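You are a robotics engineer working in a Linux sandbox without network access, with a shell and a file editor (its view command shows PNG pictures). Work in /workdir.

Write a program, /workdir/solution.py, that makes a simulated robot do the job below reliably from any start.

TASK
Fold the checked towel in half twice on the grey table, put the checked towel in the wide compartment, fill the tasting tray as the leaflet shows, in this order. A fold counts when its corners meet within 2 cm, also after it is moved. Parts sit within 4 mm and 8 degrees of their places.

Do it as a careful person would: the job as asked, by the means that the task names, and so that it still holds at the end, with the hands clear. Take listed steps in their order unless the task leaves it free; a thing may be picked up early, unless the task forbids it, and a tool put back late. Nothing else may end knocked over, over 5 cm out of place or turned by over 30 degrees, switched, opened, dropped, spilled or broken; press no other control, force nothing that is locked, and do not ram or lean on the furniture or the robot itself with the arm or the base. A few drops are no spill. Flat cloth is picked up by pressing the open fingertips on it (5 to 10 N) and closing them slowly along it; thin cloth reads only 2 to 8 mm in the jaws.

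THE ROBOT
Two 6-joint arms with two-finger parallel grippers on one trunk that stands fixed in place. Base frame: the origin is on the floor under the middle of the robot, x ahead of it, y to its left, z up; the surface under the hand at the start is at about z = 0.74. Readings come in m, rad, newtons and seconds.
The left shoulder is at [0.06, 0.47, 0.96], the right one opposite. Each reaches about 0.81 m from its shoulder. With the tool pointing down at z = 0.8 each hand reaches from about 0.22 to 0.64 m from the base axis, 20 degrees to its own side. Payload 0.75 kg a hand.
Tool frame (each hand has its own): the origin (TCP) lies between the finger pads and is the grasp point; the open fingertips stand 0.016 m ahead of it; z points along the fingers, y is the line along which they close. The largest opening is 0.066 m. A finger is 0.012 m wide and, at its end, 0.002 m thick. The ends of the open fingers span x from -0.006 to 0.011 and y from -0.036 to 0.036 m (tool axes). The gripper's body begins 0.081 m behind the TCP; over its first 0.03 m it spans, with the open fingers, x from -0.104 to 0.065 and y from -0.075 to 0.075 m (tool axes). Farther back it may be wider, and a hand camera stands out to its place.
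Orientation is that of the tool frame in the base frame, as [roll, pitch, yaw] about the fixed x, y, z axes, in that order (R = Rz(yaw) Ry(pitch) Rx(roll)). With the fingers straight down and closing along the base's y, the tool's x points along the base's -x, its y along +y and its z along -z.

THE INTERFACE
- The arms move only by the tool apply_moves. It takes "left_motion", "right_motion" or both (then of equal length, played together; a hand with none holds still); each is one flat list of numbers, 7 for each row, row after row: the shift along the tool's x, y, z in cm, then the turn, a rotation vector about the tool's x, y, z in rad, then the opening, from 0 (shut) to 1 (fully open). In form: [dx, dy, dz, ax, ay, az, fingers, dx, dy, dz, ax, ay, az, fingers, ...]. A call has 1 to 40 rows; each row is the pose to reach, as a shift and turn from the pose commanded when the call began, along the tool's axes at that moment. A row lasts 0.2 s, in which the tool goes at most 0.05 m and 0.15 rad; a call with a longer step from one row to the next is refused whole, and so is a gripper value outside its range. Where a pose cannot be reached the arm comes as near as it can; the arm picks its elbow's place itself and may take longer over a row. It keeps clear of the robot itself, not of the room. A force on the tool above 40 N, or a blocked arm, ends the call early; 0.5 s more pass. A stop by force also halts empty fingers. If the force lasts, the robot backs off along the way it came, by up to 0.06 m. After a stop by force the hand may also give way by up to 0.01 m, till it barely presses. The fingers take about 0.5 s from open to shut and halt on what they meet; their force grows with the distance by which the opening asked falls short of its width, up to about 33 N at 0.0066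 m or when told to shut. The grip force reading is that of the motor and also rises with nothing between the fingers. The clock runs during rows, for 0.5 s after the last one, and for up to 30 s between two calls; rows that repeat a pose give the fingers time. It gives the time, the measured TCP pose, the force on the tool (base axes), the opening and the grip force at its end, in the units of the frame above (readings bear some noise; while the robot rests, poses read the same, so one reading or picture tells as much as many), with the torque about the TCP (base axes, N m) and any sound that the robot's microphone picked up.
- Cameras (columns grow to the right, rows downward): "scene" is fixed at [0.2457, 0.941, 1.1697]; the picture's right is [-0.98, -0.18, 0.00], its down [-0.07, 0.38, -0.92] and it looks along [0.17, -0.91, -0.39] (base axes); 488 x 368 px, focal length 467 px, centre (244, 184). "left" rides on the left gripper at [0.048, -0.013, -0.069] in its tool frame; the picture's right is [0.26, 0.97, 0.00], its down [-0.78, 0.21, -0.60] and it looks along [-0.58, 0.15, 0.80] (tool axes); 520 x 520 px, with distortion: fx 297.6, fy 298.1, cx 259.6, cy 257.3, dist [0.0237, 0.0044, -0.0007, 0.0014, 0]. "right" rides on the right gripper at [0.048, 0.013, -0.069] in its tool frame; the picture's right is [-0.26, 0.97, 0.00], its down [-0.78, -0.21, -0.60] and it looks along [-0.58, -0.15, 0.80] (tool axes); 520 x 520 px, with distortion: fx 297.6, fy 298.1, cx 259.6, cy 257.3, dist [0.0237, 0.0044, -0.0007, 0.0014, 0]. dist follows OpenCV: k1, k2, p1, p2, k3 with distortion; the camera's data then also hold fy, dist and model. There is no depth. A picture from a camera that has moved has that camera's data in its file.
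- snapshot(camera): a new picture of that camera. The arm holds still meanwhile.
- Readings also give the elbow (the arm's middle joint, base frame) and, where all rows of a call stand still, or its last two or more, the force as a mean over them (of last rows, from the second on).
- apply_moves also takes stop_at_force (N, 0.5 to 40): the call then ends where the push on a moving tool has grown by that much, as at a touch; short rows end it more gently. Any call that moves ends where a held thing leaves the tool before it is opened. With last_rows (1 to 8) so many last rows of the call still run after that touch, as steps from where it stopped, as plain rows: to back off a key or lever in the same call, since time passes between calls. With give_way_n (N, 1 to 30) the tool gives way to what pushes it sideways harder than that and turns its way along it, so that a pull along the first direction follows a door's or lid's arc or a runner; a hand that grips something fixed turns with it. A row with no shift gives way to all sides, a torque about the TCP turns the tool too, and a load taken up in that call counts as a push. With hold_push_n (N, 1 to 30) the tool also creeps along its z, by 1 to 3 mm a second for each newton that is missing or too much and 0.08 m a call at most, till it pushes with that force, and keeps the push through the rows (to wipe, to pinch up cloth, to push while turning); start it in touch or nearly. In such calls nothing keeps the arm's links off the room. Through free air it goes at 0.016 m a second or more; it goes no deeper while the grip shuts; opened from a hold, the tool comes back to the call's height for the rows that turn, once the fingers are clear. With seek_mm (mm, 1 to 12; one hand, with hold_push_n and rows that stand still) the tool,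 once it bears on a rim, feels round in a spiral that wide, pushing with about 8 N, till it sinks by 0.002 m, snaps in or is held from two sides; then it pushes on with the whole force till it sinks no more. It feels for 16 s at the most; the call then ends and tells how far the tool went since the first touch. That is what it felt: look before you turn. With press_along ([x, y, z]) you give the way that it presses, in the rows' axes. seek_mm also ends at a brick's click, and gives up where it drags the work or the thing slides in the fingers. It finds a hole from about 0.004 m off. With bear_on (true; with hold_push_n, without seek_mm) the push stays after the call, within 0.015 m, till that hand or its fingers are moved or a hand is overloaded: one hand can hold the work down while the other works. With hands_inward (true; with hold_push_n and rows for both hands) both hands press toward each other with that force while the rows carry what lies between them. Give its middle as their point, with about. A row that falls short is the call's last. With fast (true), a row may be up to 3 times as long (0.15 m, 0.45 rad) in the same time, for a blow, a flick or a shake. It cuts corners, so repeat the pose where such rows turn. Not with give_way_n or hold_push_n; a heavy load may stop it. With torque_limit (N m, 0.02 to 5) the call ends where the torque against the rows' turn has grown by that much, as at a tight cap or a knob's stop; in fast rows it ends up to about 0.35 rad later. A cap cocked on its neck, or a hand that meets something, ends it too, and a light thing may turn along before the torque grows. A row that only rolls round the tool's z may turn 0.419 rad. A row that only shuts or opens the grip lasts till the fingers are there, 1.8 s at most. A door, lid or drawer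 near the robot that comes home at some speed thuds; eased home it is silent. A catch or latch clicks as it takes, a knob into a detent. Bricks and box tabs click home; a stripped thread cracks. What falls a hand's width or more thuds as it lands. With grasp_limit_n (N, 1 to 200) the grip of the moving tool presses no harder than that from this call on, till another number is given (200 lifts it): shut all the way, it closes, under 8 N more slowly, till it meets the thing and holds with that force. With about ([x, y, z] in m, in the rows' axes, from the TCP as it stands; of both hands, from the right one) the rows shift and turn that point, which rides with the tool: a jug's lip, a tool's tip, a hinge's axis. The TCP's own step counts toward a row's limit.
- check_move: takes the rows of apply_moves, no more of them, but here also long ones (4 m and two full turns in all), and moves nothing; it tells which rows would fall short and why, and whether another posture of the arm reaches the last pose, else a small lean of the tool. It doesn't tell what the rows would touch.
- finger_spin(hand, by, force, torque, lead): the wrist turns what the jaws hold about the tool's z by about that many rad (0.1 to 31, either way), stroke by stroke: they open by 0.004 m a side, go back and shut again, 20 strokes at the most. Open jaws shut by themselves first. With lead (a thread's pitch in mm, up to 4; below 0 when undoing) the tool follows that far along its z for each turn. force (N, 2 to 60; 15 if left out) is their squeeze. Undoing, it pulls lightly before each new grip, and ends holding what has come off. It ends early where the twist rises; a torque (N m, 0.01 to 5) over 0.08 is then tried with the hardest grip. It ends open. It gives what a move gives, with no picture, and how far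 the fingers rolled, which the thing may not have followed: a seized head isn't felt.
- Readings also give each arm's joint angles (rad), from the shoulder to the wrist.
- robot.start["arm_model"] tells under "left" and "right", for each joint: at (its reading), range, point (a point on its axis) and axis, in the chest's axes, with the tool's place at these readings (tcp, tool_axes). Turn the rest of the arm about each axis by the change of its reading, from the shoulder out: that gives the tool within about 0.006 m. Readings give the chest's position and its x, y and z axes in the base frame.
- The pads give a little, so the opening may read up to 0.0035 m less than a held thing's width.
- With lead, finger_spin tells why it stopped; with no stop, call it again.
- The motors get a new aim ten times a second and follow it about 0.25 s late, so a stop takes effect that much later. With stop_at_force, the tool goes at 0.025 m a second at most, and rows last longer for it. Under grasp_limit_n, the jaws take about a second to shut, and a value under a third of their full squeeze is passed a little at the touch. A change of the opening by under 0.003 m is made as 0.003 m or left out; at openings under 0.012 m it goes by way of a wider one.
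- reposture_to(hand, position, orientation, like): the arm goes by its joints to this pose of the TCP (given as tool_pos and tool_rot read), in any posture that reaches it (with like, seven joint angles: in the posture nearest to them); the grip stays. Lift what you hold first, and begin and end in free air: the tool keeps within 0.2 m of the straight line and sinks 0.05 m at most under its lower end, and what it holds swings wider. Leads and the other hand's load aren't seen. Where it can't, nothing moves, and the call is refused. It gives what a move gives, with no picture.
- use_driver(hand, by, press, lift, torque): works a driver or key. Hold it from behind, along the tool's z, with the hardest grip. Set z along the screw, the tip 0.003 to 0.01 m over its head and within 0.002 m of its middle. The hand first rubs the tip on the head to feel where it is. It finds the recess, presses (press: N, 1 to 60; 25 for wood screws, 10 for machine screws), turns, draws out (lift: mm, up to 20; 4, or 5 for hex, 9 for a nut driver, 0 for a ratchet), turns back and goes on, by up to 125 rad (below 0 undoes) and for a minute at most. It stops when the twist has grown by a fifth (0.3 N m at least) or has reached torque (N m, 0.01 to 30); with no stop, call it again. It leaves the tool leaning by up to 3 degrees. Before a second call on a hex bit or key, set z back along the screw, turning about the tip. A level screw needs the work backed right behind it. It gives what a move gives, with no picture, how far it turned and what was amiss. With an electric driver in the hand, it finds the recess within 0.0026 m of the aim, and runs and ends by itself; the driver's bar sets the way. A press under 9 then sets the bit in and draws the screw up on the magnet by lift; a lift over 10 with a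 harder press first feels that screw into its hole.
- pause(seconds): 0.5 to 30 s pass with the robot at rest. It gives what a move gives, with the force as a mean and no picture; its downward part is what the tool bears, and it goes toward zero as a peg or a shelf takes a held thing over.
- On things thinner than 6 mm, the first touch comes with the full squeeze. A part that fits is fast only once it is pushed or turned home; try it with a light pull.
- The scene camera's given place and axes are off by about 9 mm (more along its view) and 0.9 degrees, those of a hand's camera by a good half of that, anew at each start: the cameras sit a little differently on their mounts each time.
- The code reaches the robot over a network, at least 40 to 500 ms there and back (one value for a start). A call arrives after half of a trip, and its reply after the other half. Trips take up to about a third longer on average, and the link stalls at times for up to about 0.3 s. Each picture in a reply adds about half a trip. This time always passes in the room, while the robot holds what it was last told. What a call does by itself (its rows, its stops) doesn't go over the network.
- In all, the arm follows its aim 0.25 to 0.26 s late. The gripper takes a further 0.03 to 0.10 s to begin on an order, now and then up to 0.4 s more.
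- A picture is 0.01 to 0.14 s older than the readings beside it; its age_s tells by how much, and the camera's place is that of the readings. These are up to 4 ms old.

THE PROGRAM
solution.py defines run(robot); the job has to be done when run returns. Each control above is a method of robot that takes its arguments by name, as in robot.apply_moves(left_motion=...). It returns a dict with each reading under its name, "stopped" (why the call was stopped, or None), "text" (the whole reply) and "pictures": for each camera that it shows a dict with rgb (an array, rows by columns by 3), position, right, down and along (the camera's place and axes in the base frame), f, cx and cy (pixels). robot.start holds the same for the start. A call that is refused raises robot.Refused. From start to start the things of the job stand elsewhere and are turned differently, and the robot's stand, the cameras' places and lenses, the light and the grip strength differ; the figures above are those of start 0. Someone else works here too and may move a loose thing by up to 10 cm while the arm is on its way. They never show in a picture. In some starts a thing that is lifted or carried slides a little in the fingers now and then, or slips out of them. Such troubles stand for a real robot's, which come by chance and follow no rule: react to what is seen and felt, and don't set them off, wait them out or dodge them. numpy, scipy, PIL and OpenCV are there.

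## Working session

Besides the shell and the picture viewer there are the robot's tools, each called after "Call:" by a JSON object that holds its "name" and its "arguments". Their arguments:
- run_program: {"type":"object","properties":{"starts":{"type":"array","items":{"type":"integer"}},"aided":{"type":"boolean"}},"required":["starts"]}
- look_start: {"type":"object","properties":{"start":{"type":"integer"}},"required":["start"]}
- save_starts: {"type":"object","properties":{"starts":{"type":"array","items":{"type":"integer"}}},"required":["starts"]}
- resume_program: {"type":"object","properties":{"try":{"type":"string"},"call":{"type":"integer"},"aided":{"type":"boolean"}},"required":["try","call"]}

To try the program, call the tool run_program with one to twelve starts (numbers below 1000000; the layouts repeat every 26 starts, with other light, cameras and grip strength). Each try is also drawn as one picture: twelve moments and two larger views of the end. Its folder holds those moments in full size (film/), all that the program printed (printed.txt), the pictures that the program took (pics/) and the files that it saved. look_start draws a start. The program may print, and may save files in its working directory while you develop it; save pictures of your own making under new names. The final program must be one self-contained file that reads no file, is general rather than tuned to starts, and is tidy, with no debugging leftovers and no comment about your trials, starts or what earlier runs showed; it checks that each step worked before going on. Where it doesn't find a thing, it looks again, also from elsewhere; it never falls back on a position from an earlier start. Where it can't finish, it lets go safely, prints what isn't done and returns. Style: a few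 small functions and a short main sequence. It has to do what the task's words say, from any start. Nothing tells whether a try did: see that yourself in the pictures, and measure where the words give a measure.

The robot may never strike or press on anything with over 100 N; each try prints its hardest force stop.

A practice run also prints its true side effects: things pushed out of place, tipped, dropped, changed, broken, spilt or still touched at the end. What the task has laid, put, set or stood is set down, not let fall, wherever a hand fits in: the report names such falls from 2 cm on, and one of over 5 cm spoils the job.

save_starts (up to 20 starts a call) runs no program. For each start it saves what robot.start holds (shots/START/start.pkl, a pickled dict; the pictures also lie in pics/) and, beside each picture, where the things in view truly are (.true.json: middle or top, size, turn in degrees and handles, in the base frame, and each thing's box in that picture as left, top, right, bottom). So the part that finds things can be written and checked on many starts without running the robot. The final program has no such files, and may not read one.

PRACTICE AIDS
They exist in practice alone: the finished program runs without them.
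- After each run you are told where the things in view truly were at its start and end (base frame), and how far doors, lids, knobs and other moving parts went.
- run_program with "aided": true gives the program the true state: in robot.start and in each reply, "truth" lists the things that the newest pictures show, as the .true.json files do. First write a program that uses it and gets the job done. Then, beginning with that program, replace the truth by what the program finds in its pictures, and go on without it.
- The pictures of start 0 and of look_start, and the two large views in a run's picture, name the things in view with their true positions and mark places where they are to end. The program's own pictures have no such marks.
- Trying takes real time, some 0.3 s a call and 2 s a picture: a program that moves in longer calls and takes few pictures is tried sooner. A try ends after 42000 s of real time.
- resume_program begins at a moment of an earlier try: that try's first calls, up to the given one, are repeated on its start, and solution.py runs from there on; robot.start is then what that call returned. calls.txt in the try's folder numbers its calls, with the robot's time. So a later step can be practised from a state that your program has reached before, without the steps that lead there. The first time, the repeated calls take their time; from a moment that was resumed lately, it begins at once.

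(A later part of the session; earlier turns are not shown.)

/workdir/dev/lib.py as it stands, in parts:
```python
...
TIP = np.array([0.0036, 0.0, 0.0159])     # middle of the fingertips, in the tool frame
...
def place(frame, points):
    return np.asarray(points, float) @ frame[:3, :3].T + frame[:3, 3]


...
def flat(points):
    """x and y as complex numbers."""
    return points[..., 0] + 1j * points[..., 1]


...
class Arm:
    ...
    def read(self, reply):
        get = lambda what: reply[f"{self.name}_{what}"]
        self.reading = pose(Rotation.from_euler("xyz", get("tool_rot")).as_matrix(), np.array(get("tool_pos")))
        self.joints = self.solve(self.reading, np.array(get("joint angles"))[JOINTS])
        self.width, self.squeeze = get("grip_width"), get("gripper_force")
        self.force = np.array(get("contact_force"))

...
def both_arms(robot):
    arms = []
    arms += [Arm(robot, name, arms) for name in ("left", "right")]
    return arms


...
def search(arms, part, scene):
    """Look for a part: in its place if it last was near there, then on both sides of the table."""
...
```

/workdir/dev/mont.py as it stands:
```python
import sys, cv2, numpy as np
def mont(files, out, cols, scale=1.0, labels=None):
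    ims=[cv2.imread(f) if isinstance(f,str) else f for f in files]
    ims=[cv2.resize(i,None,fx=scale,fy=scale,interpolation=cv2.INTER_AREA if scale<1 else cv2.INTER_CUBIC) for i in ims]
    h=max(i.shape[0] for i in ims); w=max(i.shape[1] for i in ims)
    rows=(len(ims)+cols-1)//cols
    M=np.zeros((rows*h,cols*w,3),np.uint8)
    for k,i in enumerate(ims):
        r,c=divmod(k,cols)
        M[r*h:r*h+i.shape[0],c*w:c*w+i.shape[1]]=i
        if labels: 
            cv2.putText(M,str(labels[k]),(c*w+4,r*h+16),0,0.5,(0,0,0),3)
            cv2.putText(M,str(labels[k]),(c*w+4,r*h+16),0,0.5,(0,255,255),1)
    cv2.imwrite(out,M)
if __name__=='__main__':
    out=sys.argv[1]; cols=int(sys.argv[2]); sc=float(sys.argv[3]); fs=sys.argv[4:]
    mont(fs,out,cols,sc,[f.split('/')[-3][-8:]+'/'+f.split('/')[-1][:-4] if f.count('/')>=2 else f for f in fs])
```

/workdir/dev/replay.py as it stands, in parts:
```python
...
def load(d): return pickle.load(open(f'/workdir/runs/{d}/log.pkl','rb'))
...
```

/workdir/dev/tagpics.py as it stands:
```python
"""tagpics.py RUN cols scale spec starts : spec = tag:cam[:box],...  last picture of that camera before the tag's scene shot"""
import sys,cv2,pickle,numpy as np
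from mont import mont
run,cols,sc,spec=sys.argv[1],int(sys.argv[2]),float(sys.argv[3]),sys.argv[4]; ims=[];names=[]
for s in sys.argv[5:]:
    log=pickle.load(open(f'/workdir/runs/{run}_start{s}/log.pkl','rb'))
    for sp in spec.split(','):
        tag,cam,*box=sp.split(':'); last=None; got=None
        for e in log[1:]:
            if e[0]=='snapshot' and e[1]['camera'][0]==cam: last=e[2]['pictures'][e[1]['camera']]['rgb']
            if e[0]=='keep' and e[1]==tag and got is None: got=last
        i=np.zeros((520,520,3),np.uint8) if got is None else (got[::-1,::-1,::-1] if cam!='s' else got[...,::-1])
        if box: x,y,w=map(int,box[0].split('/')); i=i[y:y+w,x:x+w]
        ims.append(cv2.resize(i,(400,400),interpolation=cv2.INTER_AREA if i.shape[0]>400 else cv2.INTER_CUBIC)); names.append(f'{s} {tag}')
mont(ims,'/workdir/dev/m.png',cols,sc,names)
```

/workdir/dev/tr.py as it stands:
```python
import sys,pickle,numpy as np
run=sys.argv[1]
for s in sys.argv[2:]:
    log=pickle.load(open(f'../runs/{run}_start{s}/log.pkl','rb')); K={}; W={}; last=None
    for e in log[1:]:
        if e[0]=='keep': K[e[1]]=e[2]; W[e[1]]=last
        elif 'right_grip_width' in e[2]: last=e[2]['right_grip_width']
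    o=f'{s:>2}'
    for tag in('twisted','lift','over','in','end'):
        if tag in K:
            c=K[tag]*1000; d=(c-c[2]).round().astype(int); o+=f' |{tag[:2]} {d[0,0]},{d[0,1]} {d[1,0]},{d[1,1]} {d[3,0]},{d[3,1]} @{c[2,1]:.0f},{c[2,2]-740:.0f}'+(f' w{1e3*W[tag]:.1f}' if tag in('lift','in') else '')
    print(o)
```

View /workdir/dev/m.png

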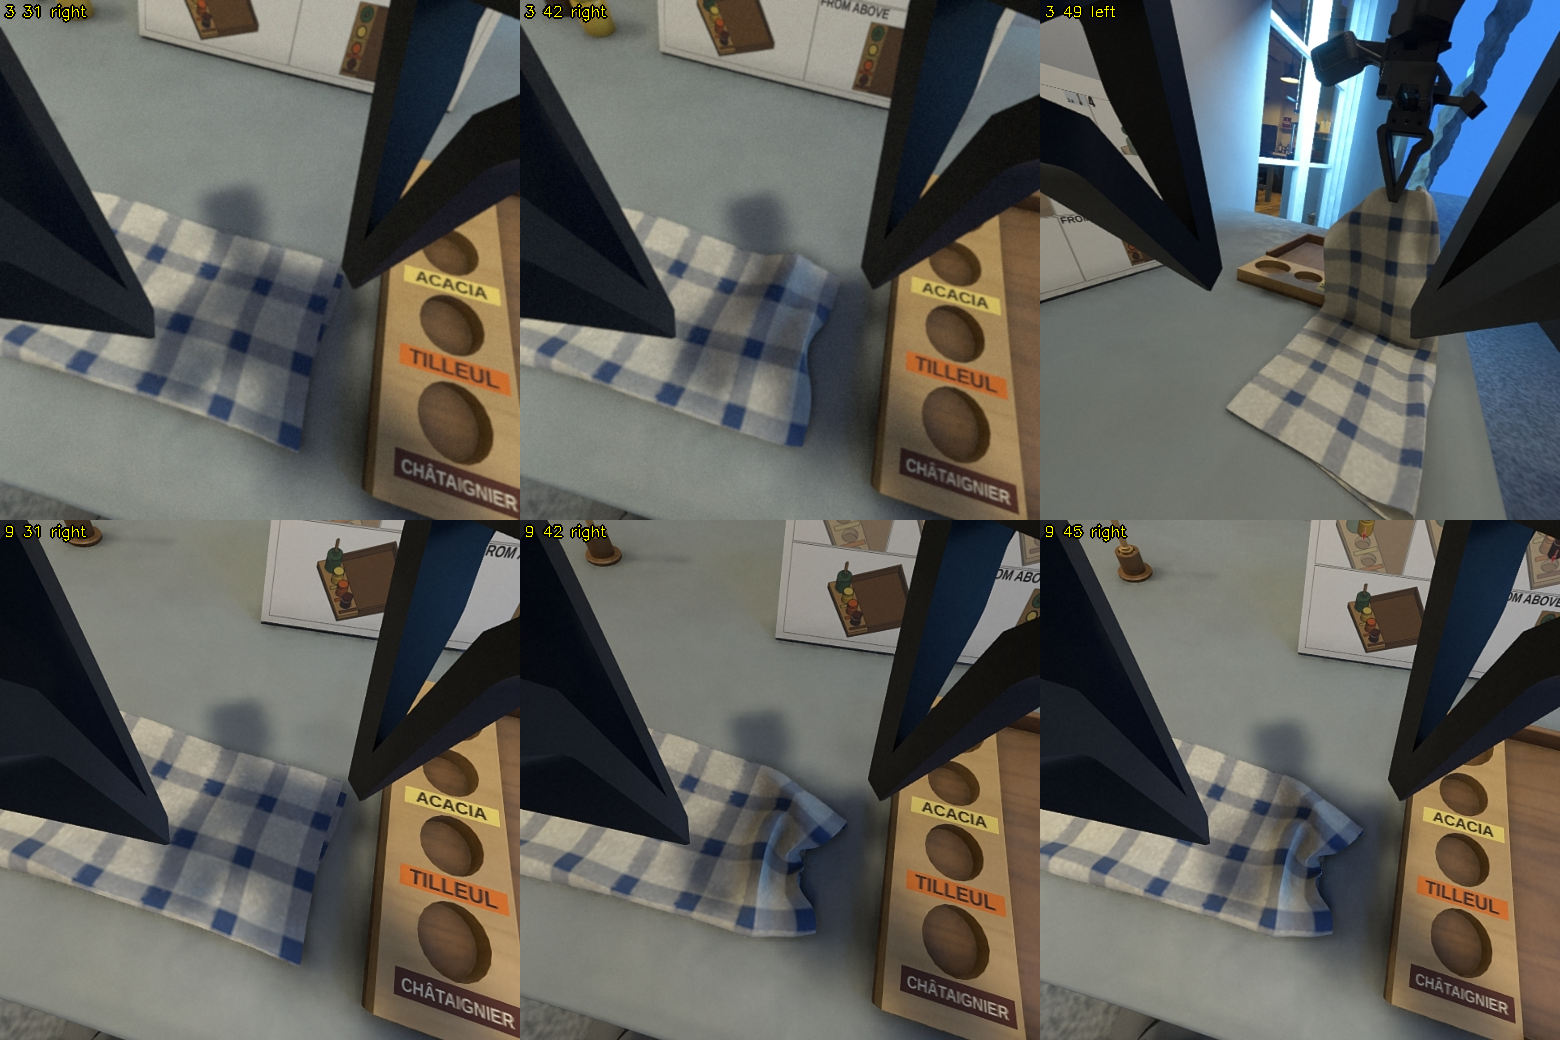

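```bash
cd /workdir/dev; python3 tr.py 030 14 20 22 13 4 11; for s in 14 20; do sed -n '/^fold1/,/^twisted/p' ../runs/030_start$s/out.txt | cut -c1-200; done; python3 tagpics.py 030 4 1 top:l:180/100/300,down:l:100/100/300,fold2:r,twisted:r 14 20 19
```

```text
14 |tw 13,10 16,13 5,-5 @13,3 |li 12,13 15,16 6,-5 @11,3 w4.0 |ov 4,-2 12,6 9,-2 @-316,10 |in 4,-2 12,6 9,-2 @-316,10 w42.5 |en 5,-2 13,6 10,-2 @-316,10
20 |tw -10,-7 -1,6 9,0 @26,2 |li -8,-6 -1,7 8,0 @21,2 w3.2 |ov -10,-13 -1,3 10,5 @-331,9 |in -10,-13 -1,3 10,5 @-331,9 w42.2 |en -10,-13 -1,3 10,5 @-331,9
22 |tw 3,-6 -3,4 6,-5 @17,2 |li 4,-1 -3,7 7,-6 @2,2 w3.9 |ov 0,-3 -5,1 13,3 @-321,9 |in 0,-3 -5,1 13,3 @-321,9 w42.6 |en 0,-3 -5,1 13,3 @-321,9
13 |tw 3,-1 -1,6 5,-6 @16,2 |li 6,6 -1,8 6,-7 @6,2 w3.8 |ov -2,-4 -5,2 11,4 @-328,9 |in -2,-4 -5,2 11,4 @-328,9 w42.3 |en -2,-4 -5,2 11,3 @-328,9
 4 |tw 1,-1 1,6 9,-2 @15,2 |li 2,2 0,7 8,-1 @16,2 w3.5 |ov -2,-7 -1,2 10,2 @-318,9 |in -2,-7 -1,2 10,2 @-318,9 w42.4 |en -3,-7 -1,2 10,2 @-318,9
11 |tw 5,-6 -1,4 5,-6 @26,2 |li 8,1 0,6 7,-6 @12,2 w3.8 |ov 4,1 -2,3 13,5 @-327,9 |in 4,1 -2,3 13,5 @-327,9 w42.9 |en 4,1 -2,3 13,5 @-327,9
fold1 65.7 n 29 top 0.756 open 0.53 gaps | [[470, -175, 741], [475, -170, 744], [479, 233, 742], [474, 227, 741]]
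  see 1 (2+1j) -2 1.44
   pressed 36 [1.2, 1.6, 1.0]
   pinch 37 [2.9, -0.3, 2.6] [0.0043]
top 87.8 n 40 top 0.936 open 0.29 gaps | [[458, -207, 887], [464, -208, 900], [473, 12, 743], [468, 8, 741]]
  see 2 (1+2j) 0 1.43
   hang 40 [81.3, 32.5] -1.0 1.7140735387802124
down 96.2 n 45 [-1.0, 1.2, 2.0] top 0.779 open 0.26 gaps | [[465, -74, 753], [469, -69, 759], [473, 14, 743], [467, 9, 741]]
  see 0 (-2-1j) -5 1.16
fold2 105.2 n 52 top 0.77 open 0.26 gaps | [[483, -4, 745], [485, -7, 741], [473, 14, 743], [467, 9, 741]]
  see 0 (2-6j) 89 1.1
twisted 125.2 n 63 top 0.767 open 0.27 gaps | [[357, 23, 745], [360, 26, 743], [344, 13, 743], [349, 8, 741]]
fold1 58.3 n 28 top 0.756 open 0.53 gaps | [[414, -178, 741], [427, -168, 743], [427, 234, 742], [428, 225, 741]]
  see 1 (3+1j) -2 1.18
   pressed 35 [-0.5, -1.8, -0.4]
   pinch 36 [7.0, -13.2, 2.0] [0.007]
top 79.3 n 39 top 0.942 open 0.3 gaps | [[394, -230, 902], [412, -230, 901], [425, 8, 742], [425, -1, 741]]
  see 2 (3+3j) -1 1.39
   hang 39 [84.5, 33.0] -2.0 1.6062101125717163
down 87.2 n 44 [0.1, 0.9, 0.1] top 0.794 open 0.28 gaps | [[408, -75, 748], [424, -73, 763], [426, 9, 742], [426, 1, 741]]
  see 0 (-2-5j) -1 0.83
fold2 95.5 n 51 top 0.77 open 0.27 gaps | [[422, 42, 745], [435, 34, 744], [429, 34, 742], [429, 25, 741]]
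  see 0 (6-2j) 89 0.76
twisted 114.1 n 62 top 0.77 open 0.27 gaps | [[306, 19, 745], [315, 32, 743], [316, 26, 742], [325, 26, 741]]
```

View /workdir/dev/m.png

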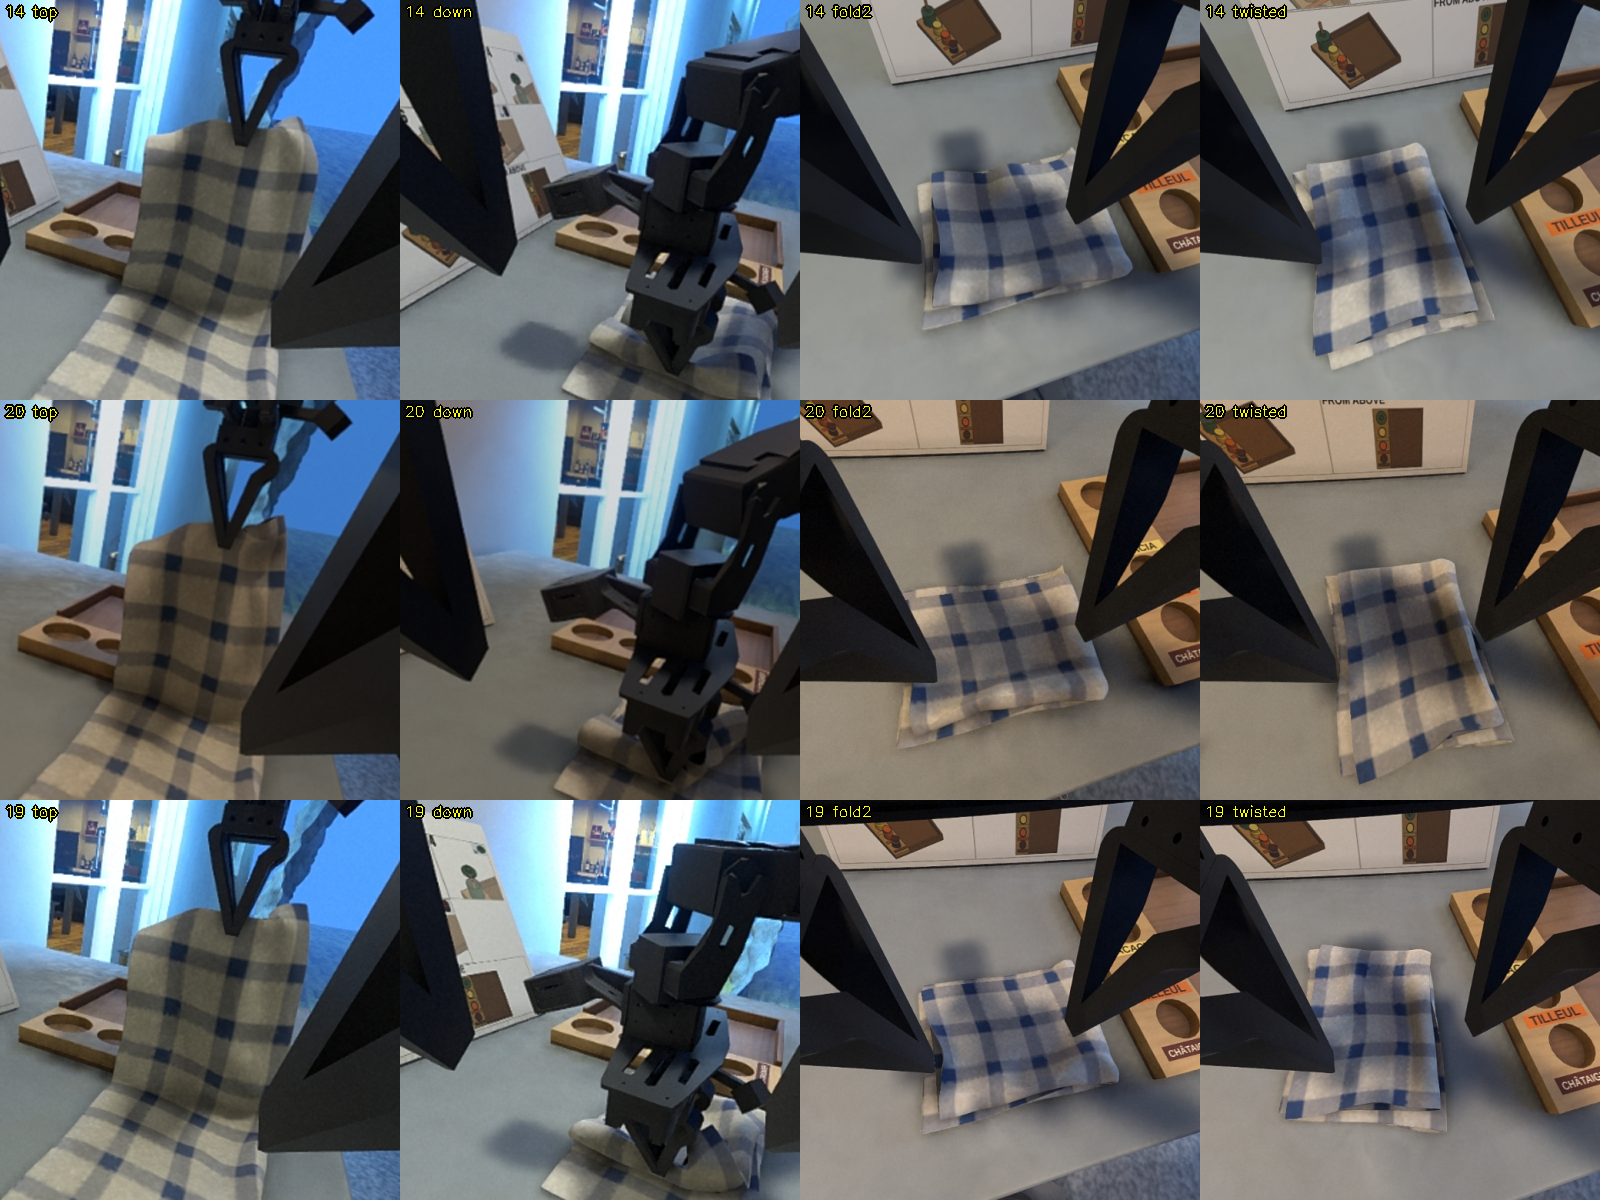

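```bash
cd /workdir/dev; cat ft3.py; python3 ft3.py 025 026 027 028 029 030
```

```text
import sys,glob,pickle,re,numpy as np, lib
from lib import *
class R:
    def __init__(s,st): s.start=st
D=[]
for run in sys.argv[1:]:
  for d in sorted(glob.glob(f'../runs/{run}_start*'),key=lambda d:int(d.split('start')[1])):
    log=pickle.load(open(d+'/log.pkl','rb')); arms=both_arms(R(log[0][1])); right=arms[1]; K={}; T={}; zo=None; after=None
    for e in log[1:]:
        if e[0]=='keep':
            K.setdefault(e[1],e[2]); T.setdefault(e[1],(right.tool,right.width))
            if e[1]=='calib': right.offsets,right.remount=e[2]['right']
            continue
        if 'right_tool_pos' in e[2]: right.read(e[2])
        if 'fold1' in K and 'top' not in K and e[0]=='apply_moves' and e[1].get('hold_push_n'): zo=right.tip[2]-TABLE-.0014
        if 'down' in K and after is None and e[0]=='apply_moves': after=(right.tool,right.width)
    h=re.search(r'hang \d+ \[(\S+), (\S+)\] (\S+) (\S+)',open(d+'/out.txt').read()); r=K.get('shed',K.get('fold2'))
    if r is None or T['top'][1]<.0038 or not 28<float(h[2])<40 or float(h[4])<1.1: continue
    g=K['gauge']; tip=place(T['down'][0],TIP); t=flat(tip)-g; lean=np.degrees(np.arcsin(-T['down'][0][1,2])); c=flat(r); cd=flat(K['down']); ct=flat(K['top'])
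    rear=place(after[0],TIP-[0,after[1]/2,0])
    row=[int(run),int(d.split('start')[1]),float(h[2]),1e3*T['top'][1],1e3*zo,lean,1e3*(tip[2]-TABLE),1e3*(rear[2]-TABLE),1e3*(t-ct[2]).imag,1e3*(cd[0]-t).imag,1e3*(cd[1]-t).imag,1e3*(cd[2]-ct[2]).imag,1e3*(c[2]-ct[2]).imag,1e3*(c[0]-t).imag,1e3*(c[1]-t).imag,1e3*(c[0]-c[2]).imag,1e3*(c[1]-c[2]).imag]
    D.append(row)
D=np.array(D); np.save('ft3.npy',D)
print('run st  v   wt  zo lean ztip zrear tip-c2 | down c0 c1 dc2 | end dc2 c0-t c1-t | c0-c2 c1-c2')
for r in D[np.argsort(D[:,15]+D[:,16])]: print('%d %2d %4.0f %.1f %4.1f %3.0f %4.1f %4.1f %4.0f | %4.0f %4.0f %3.0f | %3.0f %3.0f %3.0f | %3.0f %3.0f'%tuple(r))
run st  v   wt  zo lean ztip zrear tip-c2 | down c0 c1 dc2 | end dc2 c0-t c1-t | c0-c2 c1-c2
30 14   32 4.3  1.9   5 16.0 11.2  -49 |  -37  -32   2 |   2  33  30 | -18 -21
27 21   30 6.1  2.4   5 15.2 10.5  -49 |  -29  -28   1 |   4  44  46 |  -9  -7
29  7   36 5.1  0.7   5 14.3  9.6  -53 |  -32  -32   0 |   2  46  48 |  -9  -7
29  6   34 4.5  1.6   3 16.1  8.7  -52 |  -28  -28   2 |  11  54  57 |  -9  -6
29 21   39 5.0  2.2   5 15.2  9.2  -47 |  -33  -26   0 |  14  52  56 |  -9  -5
28  2   34 4.5  0.4   5 15.2  9.8  -53 |  -35  -32   0 |   0  45  47 |  -8  -6
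27 14   32 4.3  2.1   5 13.8 10.2  -51 |  -30  -31   1 |   4  47  50 |  -8  -5
28  8   34 4.1  0.1   5 14.8 10.3  -50 |  -31  -32   0 |   0  42  45 |  -8  -5
26 22   32 5.0  1.3   5 14.2 10.7  -49 |  -27  -24   1 |   0  41  45 |  -8  -4
30 19   34 6.0  0.5   5 13.9 12.6  -51 |  -32  -30   1 |   7  54  52 |  -4  -6
27  0   32 4.1  1.5   5 15.8  8.5  -51 |  -25  -25   0 |   1  44  50 |  -8  -2
26  0   31 3.9  1.4   5 14.4  9.0  -50 |  -30  -27   0 |   1  44  48 |  -7  -3
29 16   32 4.5  0.8   5 15.1  8.6  -50 |  -27  -26   1 |   2  45  49 |  -7  -3
29 24   32 4.6  0.7   5 14.4  9.5  -50 |  -36  -35   1 |   3  47  49 |  -6  -4
29 12   32 4.6  0.7   5 15.0  9.3  -49 |  -37  -34   0 |   0  44  45 |  -5  -4
26 14   32 5.0  1.7   5 15.4  9.0  -51 |  -37  -34   0 |  19  65  67 |  -5  -3
26  8   31 3.8 -0.2   5 14.8  9.4  -50 |  -32  -31   0 |   3  49  49 |  -4  -4
30 10   32 4.3  1.3   5 14.4  9.1  -48 |  -27  -24   0 |   0  42  46 |  -6  -2
28 21   32 5.0  1.2   5 15.7  9.5  -50 |  -39  -39   0 |   1  46  48 |  -5  -3
29 25   32 4.3  1.2   3 16.3  8.7  -49 |  -34  -34   0 |  15  60  61 |  -4  -3
28  6   34 4.3  1.3   3 14.6  9.1  -52 |  -33  -30   0 |  27  78  73 |  -1  -6
29  2   34 4.5  1.0   5 15.4  9.6  -49 |  -37  -34   0 |   0  45  46 |  -4  -3
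27 22   30 4.2  1.8   5 14.6 10.1  -47 |  -35  -32   1 |   1  44  46 |  -4  -2
30 11   32 4.2  1.4   5 16.7  9.5  -49 |  -32  -30   0 |   1  44  50 |  -6   0
28  1   30 4.3  1.9   5 15.4  9.2  -43 |  -36  -36   1 |   1  40  43 |  -4  -1
30 15   40 5.0  1.2   5 15.5 10.2  -46 |  -28  -31   0 |  13  55  58 |  -4  -1
30 18   30 6.1  1.9   5 16.8 11.6  -47 |  -28  -26   0 |   4  46  52 |  -5   1
28  5   30 5.0  2.6   5 15.7  9.8  -45 |  -27  -27   0 |  23  65  68 |  -3   0
30 13   30 4.2  3.3   5 18.0 12.8  -49 |  -25  -24   0 |   2  47  52 |  -4   1
30 22   30 6.0  2.0   5 16.0 12.0  -47 |  -26  -23   1 |   2  45  51 |  -4   2
28 24   33 4.3  0.5   5 14.2 10.2  -52 |  -38  -38   0 |   3  57  52 |   2  -3
26 15   32 4.6  1.1   5 15.7  8.8  -46 |  -33  -32   0 |   4  49  51 |  -1   1
25 10   30 4.0  1.5   5 15.9  8.6  -45 |  -34  -35   1 |   5  49  52 |  -1   2
25 17   32 4.2  2.0   5 14.9 10.2  -46 |  -31  -29   1 |   1  45  50 |  -2   3
25 20   32 4.5  2.1   5 15.1  9.8  -45 |  -28  -29   0 |   1  46  48 |   0   2
26 18   30 4.7  1.5   5 14.3 10.8  -45 |  -31  -27   0 |   0  45  48 |   0   3
25  5   32 4.3  2.2   5 14.9  9.2  -44 |  -34  -33   0 |  12  58  58 |   2   2
29  1   30 4.3  3.0   5 14.2  9.3  -41 |  -33  -32   1 |  27  70  70 |   2   2
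30 20   33 4.5  0.5   5 14.1 10.9  -48 |  -35  -33   1 |  26  82  74 |   8   0
25  6   32 4.3  1.5   3 16.3  9.5  -49 |  -28  -27   1 |  11  68  61 |   8   1
29  8   32 4.9 -0.2   5 15.1  9.3  -49 |  -34  -32   1 |   1  54  56 |   4   6
29 17   30 4.2  2.8   5 15.6  9.3  -45 |  -32  -29   1 |  26  81  72 |  10   1
28 23   35 4.8  1.1   5 14.7  8.7  -50 |  -28  -29   0 |   0  51  62 |   1  12
29 23   32 4.6  1.3   5 14.9  8.3  -45 |  -34  -34   0 |  28  83  79 |  10   6
27  5   30 5.0  2.3   5 16.0  9.7  -49 |  -35  -32   0 |  24  85  80 |  12   7
```

```bash
cd /workdir/dev; cat > budget.py <<'E'
import sys,glob,pickle,re,numpy as np
from lib import *
class R:
    def __init__(s,st): s.start=st
F=[];S=[]
for run in ('025','026','027','028','029','030')+tuple(sys.argv[1:]):
  for d in sorted(glob.glob(f'../runs/{run}_start*'),key=lambda d:int(d.split('start')[1])):
    log=pickle.load(open(d+'/log.pkl','rb')); arms=both_arms(R(log[0][1])); right=arms[1]; K={}; T={}
    for e in log[1:]:
        if e[0]=='keep':
            K.setdefault(e[1],e[2]); T.setdefault(e[1],(right.tool,right.width))
            if e[1]=='calib': right.offsets,right.remount=e[2]['right']
            continue
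        if 'right_tool_pos' in e[2]: right.read(e[2])
    h=re.search(r'hang \d+ \[(\S+), (\S+)\] (\S+) (\S+)',open(d+'/out.txt').read()); r=K.get('shed',K.get('fold2'))
    if r is None or T['top'][1]<.0038 or not 28<float(h[2])<41 or float(h[4])<1.1: continue
    t=flat(place(T['down'][0],TIP))-K['gauge']; c=1e3*(flat(r)-flat(r)[2]); tc=1e3*(t-flat(K['top'])[2]).imag
    if int(run)<30: c[:2]+=1j*(-48.3-tc)
    F.append((run,d.split('start')[1],c,1e3*(r[:,2]-r[2,2])))
    if int(run)>=29 and 'end' in K:
        e=1e3*(flat(K['end'])-flat(K['end'])[2])/1j; S.append((run,d.split('start')[1],e-1e3*(flat(K['fold2'])-flat(K['fold2'])[2])))
C=np.array([f[2] for f in F]); runs=np.array([int(f[0]) for f in F])
for r in set(runs): print(r,np.round(C[runs==r].mean(0),1),np.round(C[runs==r].real.std(0),1),np.round(C[runs==r].imag.std(0),1))
for s in S: print(s[0],s[1],np.round(s[2][[0,1,3]]))
for r in set(runs): C[runs==r,:2]-=C[runs==r,:2].real.mean()-C[runs==30,:2].real.mean()
D=np.array([s[2] for s in S if not(s[0]=='030' and s[1]=='14')]); z=np.array([4,1.5,0,-1])
gap=lambda c:np.sqrt(abs(c[...,None]-c[...,None,:])**2+(z[:,None]-z)**2).max((-1,-2))
for dx in(-4,-2,0,2,4):
    print(dx,' '.join('%3.0f/%3.0f'%(100*(gap(C+(dx+1j*dy)*np.array([1,1,0,0]))>20).mean(),100*((gap((C+(dx+1j*dy)*np.array([1,1,0,0]))[:,None]+D)>20)|(gap(C+(dx+1j*dy)*np.array([1,1,0,0]))>20)[:,None]).mean()) for dy in(-9,-7,-5,-3,-1,0,2)))
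E
python3 budget.py
```

```text
25 [-7.4-0.9j  4.4-0.3j  0. +0.j  -4. -6.4j] [3.7 1.4 0.  3. ] [4.8 1.2 0.  1.4]
26 [-1. -4.1j  8.3-1.6j  0. +0.j  -4.5-6.j ] [2.2 2.5 0.  1.6] [2.  1.3 0.  0.8]
27 [-0.4-2.2j  8.4-0.6j  0. +0.j  -3.8-6.4j] [1.4 1.7 0.  1.9] [7.5 4.7 0.  2. ]
28 [-2.1-2.3j  8.5-0.5j  0. +0.j  -3.7-6.1j] [4.3 2.6 0.  1.9] [4.9 5.6 0.  1.5]
29 [-2. -2.4j  7.8-1.8j  0. +0.j  -2.5-6.7j] [3.8 2.1 0.  1.8] [5.3 3.2 0.  0.9]
30 [-0.8-4.8j  7.4-2.9j  0. +0.j  -4.1-6.1j] [5.  2.5 0.  2.8] [6.2 6.8 0.  1.5]
029 1 [-2.+2.j -4.+2.j  4.-4.j]
029 2 [-2.+1.j -1.-0.j  3.-1.j]
029 6 [ 1.+5.j -6.+5.j  6.-2.j]
029 7 [ 0.+3.j -4.+2.j  2.-0.j]
029 8 [-6.+3.j -6.+1.j  9.-2.j]
029 12 [-6.+4.j -9.+4.j  4.-3.j]
029 16 [-4.+3.j -4.+2.j  0.-2.j]
029 17 [-1.-2.j -3.+2.j  9.-5.j]
029 21 [-8.+5.j -5.+2.j  0.-1.j]
029 23 [-5. +1.j -6. +2.j 30.-19.j]
029 24 [-4.+4.j -4.+1.j  2.-2.j]
029 25 [ 4.+1.j -3.+5.j 14.-6.j]
030 10 [-3.+2.j -3.+2.j  0.-1.j]
030 11 [ 7.+2.j -2.+2.j 11.-7.j]
030 13 [-3.+6.j -4.+4.j 10.-6.j]
030 14 [-12.+13.j  -6. +8.j   4. -5.j]
030 15 [-2.+4.j -5.+3.j  2.-0.j]
030 18 [-4.+1.j -7.+2.j  3.-3.j]
030 19 [-3.-0.j -1.-0.j  2.-0.j]
030 20 [-6.+2.j -3.+1.j  5.-1.j]
030 22 [ 3.+4.j -4.+3.j  8.-7.j]
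-4   4/ 19   2/ 17   2/ 19   2/ 22   4/ 25   7/ 27  11/ 32
-2   4/ 15   2/ 15   2/ 16   2/ 19   2/ 22   7/ 24   9/ 29
0   9/ 17   2/ 13   2/ 15   2/ 18   4/ 21   7/ 23   9/ 27
2   9/ 16   9/ 18   7/ 18   7/ 20   9/ 23  11/ 26  18/ 31
4  13/ 20   9/ 17  11/ 21  16/ 25  18/ 29  20/ 31  22/ 35
```

```bash
cd /workdir/dev; cat st.py; python3 st.py 025 026 027 028 029 030
```

```text
"""spine table"""
import sys,glob,pickle,re,numpy as np, lib
from lib import *
class R:
    def __init__(s,st): s.start=st
T=[]
for run in sys.argv[1:]:
  for d in sorted(glob.glob(f'../runs/{run}_start*'),key=lambda d:int(d.split('start')[1])):
    log=pickle.load(open(d+'/log.pkl','rb')); arms=both_arms(R(log[0][1])); right=arms[1]; K={}; seq=[]; W={}; zo=None; P={}
    for e in log[1:]:
        if e[0]=='keep':
            K[e[1]]=e[2]; W[e[1]]=right.width; P[e[1]]=right.tip
            if e[1]=='calib': right.offsets,right.remount=e[2]['right']
            if e[1]=='twisted': seq=[]
            if e[1]=='see' and 'lift' not in K: way=e[2][2]
            continue
        if 'right_tool_pos' in e[2]: right.read(e[2])
        if 'fold1' in K and 'top' not in K and e[0]=='apply_moves' and e[1].get('hold_push_n'): zo=right.tip[2]-TABLE-.0014
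        if 'twisted' in K and e[0]=='apply_moves': seq.append((e,right.tool.copy(),right.width,right.force.copy()))
    if 'in' not in K: continue
    k=[k for k,q in enumerate(seq) if q[0][1].get('hold_push_n')][0]; g=K['gauge']
    F=lambda q:place(q[1],[TIP+[0,q[2]/2,0],TIP-[0,q[2]/2,0]]); z=lambda q:1e3*(F(q)[:,2].min()-TABLE)
    c=flat(K['twisted'])+g; inner=flat(max(F(seq[k]),key=lambda p:p[1])); o=lambda p,i:1e3*(p-c[i])/way
    e=flat(K.get('end',K['in'])); sh=lambda i:1e3*((e[i]-e[2])-(c[i]-c[2])); tip=flat(place(seq[k+1][1],TIP)); gp=max(abs(e[a]-e[b]) for a in range(4) for b in range(4))
    T.append(((sh(3)-sh(0)).imag,'%s %2s ov3 %3.0f ov0 %3.0f y2 %3.0f y0 %3.0f | z %4.1f rise %4.1f Fz %4.1f %4.1f dy %3.0f | w %4.1f %4.1f | hem3 %3.0f hem2 %3.0f hem0 %3.0f| c0 %3.0f,%3.0f c1 %3.0f,%3.0f c3 %3.0f,%3.0f [%.0f] %s'%(run,d.split('start')[1],o(inner,3).real+148,o(inner,0).real+145,-o(inner,2).imag,-o(inner,0).imag,z(seq[k])-1e3*zo,z(seq[k+1])-z(seq[k]),seq[k][3][2],seq[k+1][3][2],1e3*(tip-inner).imag,1e3*seq[k+1][2],1e3*W['lift'],*[1e3*((e[i]+g).imag-P['in'][1]) for i in(3,2,0)],sh(0).real,sh(0).imag,sh(1).real,sh(1).imag,sh(3).real,sh(3).imag,1e3*gp,(seq[k+1][0][2]['stopped'] or '')[:4])))
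for _,s in sorted(T): print(s)
025  2 ov3  58 ov0 142 y2 102 y0 -114 | z  0.1 rise  3.8 Fz  7.4  9.1 dy   6 | w  4.0  2.4 | hem3 131 hem2 131 hem0 126| c0 -14,139 c1  -6,-13 c3   6,  5 [181] 
028  7 ov3  41 ov0  53 y2 107 y0 104 | z -0.3 rise  1.5 Fz  9.4 11.4 dy   1 | w  4.8  3.3 | hem3 121 hem2 123 hem0 115| c0  -4,  8 c1 -16,  2 c3  -7, -1 [23] 
026 12 ov3  -1 ov0  31 y2  69 y0  12 | z  0.3 rise  2.9 Fz  9.0 10.5 dy  10 | w  2.8  2.5 | hem3 148 hem2 143 hem0 114| c0   7, 10 c1  -1,  2 c3   0,  6 [68] 
028 16 ov3  50 ov0  52 y2 116 y0 102 | z -0.2 rise  2.0 Fz 11.6  9.0 dy   5 | w  7.8  3.9 | hem3 108 hem2 106 hem0 103| c0   4,  9 c1  -2,  1 c3   4,  8 [16] 
025  9 ov3  26 ov0  29 y2 106 y0 103 | z  0.1 rise  1.6 Fz  7.2  8.6 dy   0 | w  3.7  2.7 | hem3 143 hem2 136 hem0 136| c0   0, 12 c1  -1, -3 c3   1, 13 [12] 
028  8 ov3  55 ov0  52 y2 112 y0 105 | z -0.0 rise  1.1 Fz  9.3 11.5 dy  -3 | w  7.0  4.1 | hem3 117 hem2 118 hem0 115| c0  -1, -0 c1   0, -2 c3   2,  2 [9] 
029  7 ov3  42 ov0  43 y2 115 y0 107 | z  0.1 rise  0.9 Fz 11.0 14.9 dy  -5 | w  6.9  3.6 | hem3 119 hem2 119 hem0 113| c0  -2, -0 c1  -2, -3 c3   1,  2 [8] 
030 10 ov3  52 ov0  43 y2 109 y0 103 | z  0.5 rise  0.4 Fz 11.1 13.5 dy  -7 | w  9.5  4.0 | hem3 -72 hem2 -66 hem0 -69| c0  -2, -4 c1  -1, -3 c3   1, -1 [12] 
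029 16 ov3  53 ov0  46 y2 109 y0 103 | z -0.1 rise  0.9 Fz 10.9  8.7 dy  -2 | w  8.7  3.9 | hem3 116 hem2 120 hem0 116| c0  -2, -3 c1  -1, -3 c3   2,  1 [11] 
030 15 ov3  49 ov0  45 y2 108 y0 104 | z  0.1 rise  1.8 Fz 11.3  9.9 dy  -4 | w  4.3  3.6 | hem3 -64 hem2 -67 hem0 -66| c0  -4, -2 c1  -3, -4 c3   0,  2 [11] 
026  8 ov3  32 ov0  28 y2 109 y0 105 | z  0.1 rise  1.5 Fz  8.8 10.7 dy  -1 | w  4.1  3.0 | hem3 134 hem2 128 hem0 131| c0  -3,  4 c1  -4, -8 c3   3,  8 [11] 
028 23 ov3  52 ov0  50 y2 104 y0 104 | z -0.3 rise  1.9 Fz 10.2 10.1 dy   0 | w  3.7  3.5 | hem3 118 hem2 118 hem0 113| c0   1,  3 c1   0, -1 c3   2,  7 [20] 
029  6 ov3  40 ov0  37 y2 106 y0 102 | z -0.3 rise  2.3 Fz 13.2 11.4 dy  -3 | w  3.5  3.5 | hem3 113 hem2 109 hem0 109| c0   0,  3 c1  -4, -4 c3   3,  7 [9] 
030 11 ov3  45 ov0  42 y2 110 y0 105 | z  0.1 rise  1.6 Fz 14.8 14.5 dy  -3 | w  4.5  3.8 | hem3 -65 hem2 -70 hem0 -69| c0  -1,  7 c1  -1, -1 c3   8, 11 [15] 
029  2 ov3  43 ov0  45 y2 110 y0 106 | z  0.4 rise  1.3 Fz  9.8  7.6 dy  -2 | w  3.4  3.4 | hem3 125 hem2 122 hem0 116| c0  -1, -1 c1   1, -1 c3   1,  3 [10] 
025  6 ov3  26 ov0  33 y2  98 y0 107 | z  0.0 rise  1.6 Fz 11.0 11.8 dy   0 | w  5.9  3.2 | hem3 137 hem2 130 hem0 125| c0   4,  3 c1  -1, -5 c3  -2,  7 [18] 
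027  0 ov3  63 ov0  48 y2 106 y0  99 | z  0.6 rise  1.4 Fz  7.9  8.5 dy   3 | w  3.9  3.9 | hem3 104 hem2 110 hem0 111| c0  -3, -4 c1  -1,  0 c3   1,  1 [15] 
028  5 ov3  54 ov0  46 y2 105 y0 103 | z  0.1 rise  0.6 Fz 12.1 13.6 dy  -3 | w 10.4 10.1 | hem3 124 hem2 128 hem0 124| c0  -1, -4 c1  -1, -6 c3   3,  1 [13] 
028  2 ov3  55 ov0  52 y2 109 y0 102 | z  0.1 rise  0.2 Fz 10.9 12.1 dy  -2 | w  9.0  3.4 | hem3 119 hem2 120 hem0 114| c0  -3, -4 c1   0, -2 c3   0,  1 [11] 
030 22 ov3  45 ov0  43 y2 109 y0 105 | z  0.0 rise  1.7 Fz 10.1 11.4 dy  -2 | w  4.5  3.9 | hem3 -61 hem2 -64 hem0 -67| c0  -3,  3 c1  -2, -3 c3   7,  8 [18] 
029  1 ov3  44 ov0  45 y2  98 y0 101 | z  0.2 rise  1.2 Fz 11.2 12.7 dy  -1 | w  5.6  3.4 | hem3 121 hem2 118 hem0 112| c0  -1, -1 c1  -2, -3 c3   4,  4 [17] 
026 11 ov3  29 ov0  35 y2 111 y0 110 | z  0.5 rise  2.3 Fz  6.9  8.6 dy   4 | w  6.4  3.2 | hem3 144 hem2 139 hem0 131| c0  -1, -0 c1  -3,  1 c3  -3,  5 [17] 
028  1 ov3  62 ov0  49 y2 105 y0 103 | z  0.3 rise  1.1 Fz 12.0 10.7 dy   1 | w  6.7  3.1 | hem3 111 hem2 111 hem0 115| c0  -3, -1 c1  -3, -6 c3   3,  5 [13] 
030 19 ov3  49 ov0  45 y2 100 y0 100 | z  0.0 rise  1.1 Fz 12.6 12.2 dy  -4 | w  6.7  3.6 | hem3 -62 hem2 -62 hem0 -65| c0   4, -2 c1  -1,  1 c3   1,  4 [9] 
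026 15 ov3  32 ov0  29 y2 105 y0 105 | z  0.4 rise  1.0 Fz  7.7  8.5 dy   5 | w  9.2  8.3 | hem3 140 hem2 135 hem0 134| c0   0,  2 c1   1, -4 c3   2,  8 [9] 
030 18 ov3  53 ov0  44 y2 109 y0 104 | z  0.5 rise  0.6 Fz 14.6 21.9 dy  -9 | w 10.8 10.1 | hem3 -63 hem2 -60 hem0 -64| c0  -1, -4 c1  -1, -6 c3   3,  3 [10] 
027 21 ov3  62 ov0  53 y2 112 y0 105 | z  0.1 rise  1.1 Fz  7.3  7.3 dy   2 | w  6.1  4.6 | hem3 102 hem2  99 hem0 101| c0  -2, -1 c1  -1, -1 c3   1,  6 [9] 
026 21 ov3  23 ov0  16 y2  94 y0  65 | z -0.1 rise  0.7 Fz  8.1  9.3 dy  -0 | w  9.5  9.3 | hem3 140 hem2 133 hem0 135| c0  -8,  7 c1   0, -1 c3  -1, 14 [22] 
029 24 ov3  46 ov0  45 y2 106 y0 103 | z  0.1 rise  1.1 Fz 11.3 10.5 dy  -5 | w  6.7  4.1 | hem3 120 hem2 119 hem0 111| c0  -1, -5 c1   0, -4 c3   3,  2 [12] 
025  0 ov3  29 ov0  33 y2 116 y0 107 | z -0.3 rise  2.5 Fz  5.7  5.9 dy   9 | w  3.2  2.8 | hem3 138 hem2 134 hem0 124| c0  -5, -2 c1  -1, -5 c3  -1,  5 [16] 
029 21 ov3  58 ov0  43 y2 111 y0 102 | z  0.5 rise  0.5 Fz 11.5 11.8 dy  -6 | w 10.0  4.2 | hem3 112 hem2 115 hem0 116| c0  -5, -8 c1  -1, -4 c3   1, -0 [12] 
026 16 ov3  36 ov0  32 y2 108 y0 106 | z -0.3 rise  0.8 Fz 11.9 12.6 dy   4 | w  8.7  3.0 | hem3 135 hem2 128 hem0 129| c0   1,  1 c1  -2, -7 c3   4,  9 [11] 
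026  7 ov3  23 ov0  23 y2  97 y0  86 | z -0.0 rise  0.5 Fz  7.8 19.4 dy  -5 | w  9.9  9.3 | hem3 146 hem2 140 hem0 135| c0 -12, -1 c1   0, -1 c3   0,  7 [14] 
027 24 ov3  51 ov0  48 y2 113 y0 102 | z -0.7 rise  1.8 Fz  7.9 12.1 dy  -2 | w  7.8  5.1 | hem3 111 hem2 109 hem0 103| c0   3, -3 c1  -3, -3 c3   4,  5 [15] 
025  1 ov3  19 ov0  23 y2 149 y0 158 | z  0.4 rise  3.7 Fz  7.1 11.6 dy   8 | w  2.5  2.3 | hem3 174 hem2 177 hem0 161| c0 -12, -6 c1  -7, -4 c3   4,  2 [35] 
027 14 ov3  69 ov0  54 y2 110 y0 101 | z  0.0 rise  1.2 Fz  6.6  7.9 dy  -3 | w  6.8  4.0 | hem3 111 hem2 109 hem0 114| c0  -2, -3 c1  -2, -4 c3   4,  6 [10] 
029 17 ov3  46 ov0  43 y2  99 y0 109 | z -0.1 rise  1.7 Fz 12.7 10.1 dy  -3 | w  5.9  3.8 | hem3 117 hem2 114 hem0 108| c0   2, -0 c1  -2, -2 c3   4,  9 [20] 
025 20 ov3  31 ov0  31 y2 106 y0 108 | z -0.2 rise  1.0 Fz  7.5 13.5 dy  -4 | w  8.3  8.0 | hem3 140 hem2 133 hem0 128| c0   0,  1 c1  -1, -2 c3   1, 10 [16] 
029 12 ov3  41 ov0  42 y2 111 y0 107 | z -0.2 rise  1.4 Fz 11.8 10.9 dy  -2 | w  7.1  6.4 | hem3 137 hem2 133 hem0 125| c0  -2, -4 c1  -4, -8 c3   3,  5 [16] 
029 25 ov3  43 ov0  39 y2 104 y0 102 | z  0.4 rise  2.5 Fz 10.8 10.3 dy  -3 | w  4.1  3.5 | hem3 117 hem2 107 hem0 109| c0   1,  4 c1  -5, -3 c3   6, 14 [16] 
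028  6 ov3  58 ov0  52 y2 104 y0 104 | z  0.3 rise  1.6 Fz  9.8 10.1 dy  -1 | w  7.2  4.2 | hem3 116 hem2 105 hem0 110| c0   2,  3 c1  -2,  0 c3   8, 13 [18] 
030  4 ov3  50 ov0  46 y2 106 y0 105 | z  0.1 rise  1.3 Fz 10.9  9.4 dy  -1 | w  5.5  3.5 | hem3 -62 hem2 -64 hem0 -71| c0  -4, -6 c1  -2, -4 c3   1,  4 [16] 
025 10 ov3  30 ov0  34 y2 106 y0 107 | z  0.5 rise  0.5 Fz  7.6  9.4 dy  -1 | w  9.2  8.5 | hem3 145 hem2 139 hem0 128| c0  -1,  3 c1   1, -1 c3   1, 13 [20] 
030 20 ov3  40 ov0  45 y2  96 y0 105 | z  0.2 rise  1.3 Fz 15.1 12.3 dy  -4 | w  7.0  3.2 | hem3 -70 hem2 -75 hem0 -88| c0   0, -6 c1   0, -3 c3   1,  5 [27] 
025  4 ov3  42 ov0  38 y2 104 y0 108 | z  0.1 rise  0.6 Fz  7.0 12.9 dy  -0 | w  9.0  8.5 | hem3 140 hem2 136 hem0 131| c0  -1, -3 c1   0, -2 c3  -2,  8 [12] 
026 18 ov3  40 ov0  31 y2 107 y0 106 | z  0.5 rise  0.7 Fz  7.3  9.1 dy   2 | w 10.4 10.4 | hem3 138 hem2 131 hem0 132| c0  -2,  0 c1  -2, -3 c3   1, 12 [12] 
030 13 ov3  50 ov0  42 y2 109 y0 106 | z  0.8 rise  2.4 Fz 10.3 13.5 dy  -4 | w  3.8  3.8 | hem3 -68 hem2 -71 hem0 -75| c0  -5, -3 c1  -4, -4 c3   6,  9 [16] 
026 25 ov3  26 ov0  22 y2 101 y0  94 | z  0.3 rise  3.9 Fz  8.8 10.7 dy   6 | w  3.2  2.9 | hem3 152 hem2 142 hem0 141| c0  -2, -1 c1  -3, -3 c3 -10, 12 [14] 
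030  3 ov3  27 ov0  47 y2 108 y0  29 | z -0.2 rise  2.3 Fz 14.7 13.0 dy  -4 | w  7.4  3.8 | hem3 -52 hem2 -51 hem0 -83| c0  -8, -7 c1  -1, -2 c3   4,  6 [80] 
025  3 ov3  24 ov0  19 y2 142 y0 146 | z  0.5 rise  3.8 Fz  7.4  9.1 dy   6 | w  3.1  2.7 | hem3 171 hem2 174 hem0 160| c0 -12,-10 c1  -8, -9 c3  -2,  4 [22] 
027 22 ov3  40 ov0  33 y2 100 y0  97 | z  0.9 rise  0.7 Fz  8.0  9.1 dy  -4 | w  6.0  2.9 | hem3 133 hem2 126 hem0 122| c0  -4, -8 c1  -3, -9 c3   0,  7 [16] 
030 14 ov3  56 ov0  37 y2 111 y0  98 | z  0.3 rise  0.7 Fz 16.6 14.8 dy  -7 | w  6.8  4.0 | hem3 -60 hem2 -58 hem0 -60| c0  -8,-12 c1  -3, -7 c3   5,  3 [14] 
029  8 ov3  45 ov0  41 y2 100 y0 105 | z  0.1 rise  1.2 Fz 12.7 11.7 dy  -4 | w  8.9  3.2 | hem3 125 hem2 118 hem0 112| c0  -2, -6 c1  -1, -5 c3   2,  9 [21] 
028 24 ov3  49 ov0  52 y2 102 y0 104 | z  0.3 rise  1.6 Fz  9.2 10.2 dy   0 | w  7.3  3.8 | hem3 107 hem2 100 hem0  85| c0  -2, -6 c1  -4, -6 c3   9, 10 [30] 
028 12 ov3  47 ov0  49 y2 119 y0 104 | z -0.4 rise  1.9 Fz 13.0 12.5 dy   3 | w  6.2  3.5 | hem3 115 hem2 108 hem0  94| c0  -3, -6 c1  -4, -9 c3  -2, 10 [22] 
027  6 ov3  44 ov0  36 y2 125 y0 100 | z -0.0 rise  1.5 Fz  9.2 11.3 dy  -2 | w  8.5  3.4 | hem3 139 hem2 134 hem0 123| c0  -8, -9 c1  -6, -7 c3   4,  8 [21] 
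028 21 ov3  54 ov0  54 y2 110 y0 105 | z  0.2 rise  1.7 Fz 11.2 10.2 dy   4 | w  3.7  3.6 | hem3 110 hem2 102 hem0  90| c0  -1, -7 c1  -3, -5 c3   6, 10 [23] 
025  5 ov3  21 ov0  16 y2 101 y0 103 | z  0.6 rise  1.2 Fz  6.5 11.0 dy  -1 | w  7.2  3.2 | hem3 131 hem2 129 hem0 116| c0  -7, -9 c1  -1,  0 c3  -3,  8 [21] 
027  5 ov3  57 ov0  50 y2  85 y0  96 | z  0.0 rise  4.4 Fz  8.1 12.0 dy   5 | w  3.2  3.2 | hem3 123 hem2 116 hem0 108| c0   2, -8 c1   2, -6 c3   4, 10 [25] 
025 17 ov3  21 ov0  20 y2 107 y0 107 | z  0.3 rise  2.2 Fz  6.1  9.3 dy  -0 | w  6.3  3.2 | hem3 138 hem2 132 hem0 118| c0  -6, -9 c1  -3, -8 c3   0, 10 [23] 
026 14 ov3  43 ov0  34 y2 110 y0 107 | z -0.2 rise  2.6 Fz 10.4 10.6 dy  -0 | w  7.2  2.9 | hem3 132 hem2 126 hem0 118| c0  -5, -9 c1  -5,-14 c3   3, 11 [18] 
026  0 ov3  38 ov0  33 y2 110 y0 104 | z  0.3 rise  3.4 Fz  7.0  8.4 dy  10 | w  6.2  3.2 | hem3 132 hem2 127 hem0 111| c0  -9,-12 c1  -4, -9 c3   1, 11 [24] 
026 22 ov3  34 ov0  27 y2 106 y0 100 | z  0.6 rise  0.2 Fz  8.2  0.5 dy -22 | w 26.0  3.2 | hem3 143 hem2 137 hem0 124| c0  -5,-11 c1  -3, -6 c3   1, 12 [20] stop
029 23 ov3  44 ov0  42 y2  95 y0 104 | z  0.4 rise  1.2 Fz 11.6 12.9 dy  -3 | w  7.1  3.0 | hem3 128 hem2 103 hem0  93| c0  -2, -5 c1  -2, -6 c3  18, 29 [50] 
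027 23 ov3  53 ov0  39 y2 104 y0  97 | z -0.1 rise  2.9 Fz  6.3 10.9 dy  -3 | w  5.5  3.0 | hem3 125 hem2 115 hem0 100| c0 -16,-24 c1  -6,-13 c3   2, 12 [31] 
```

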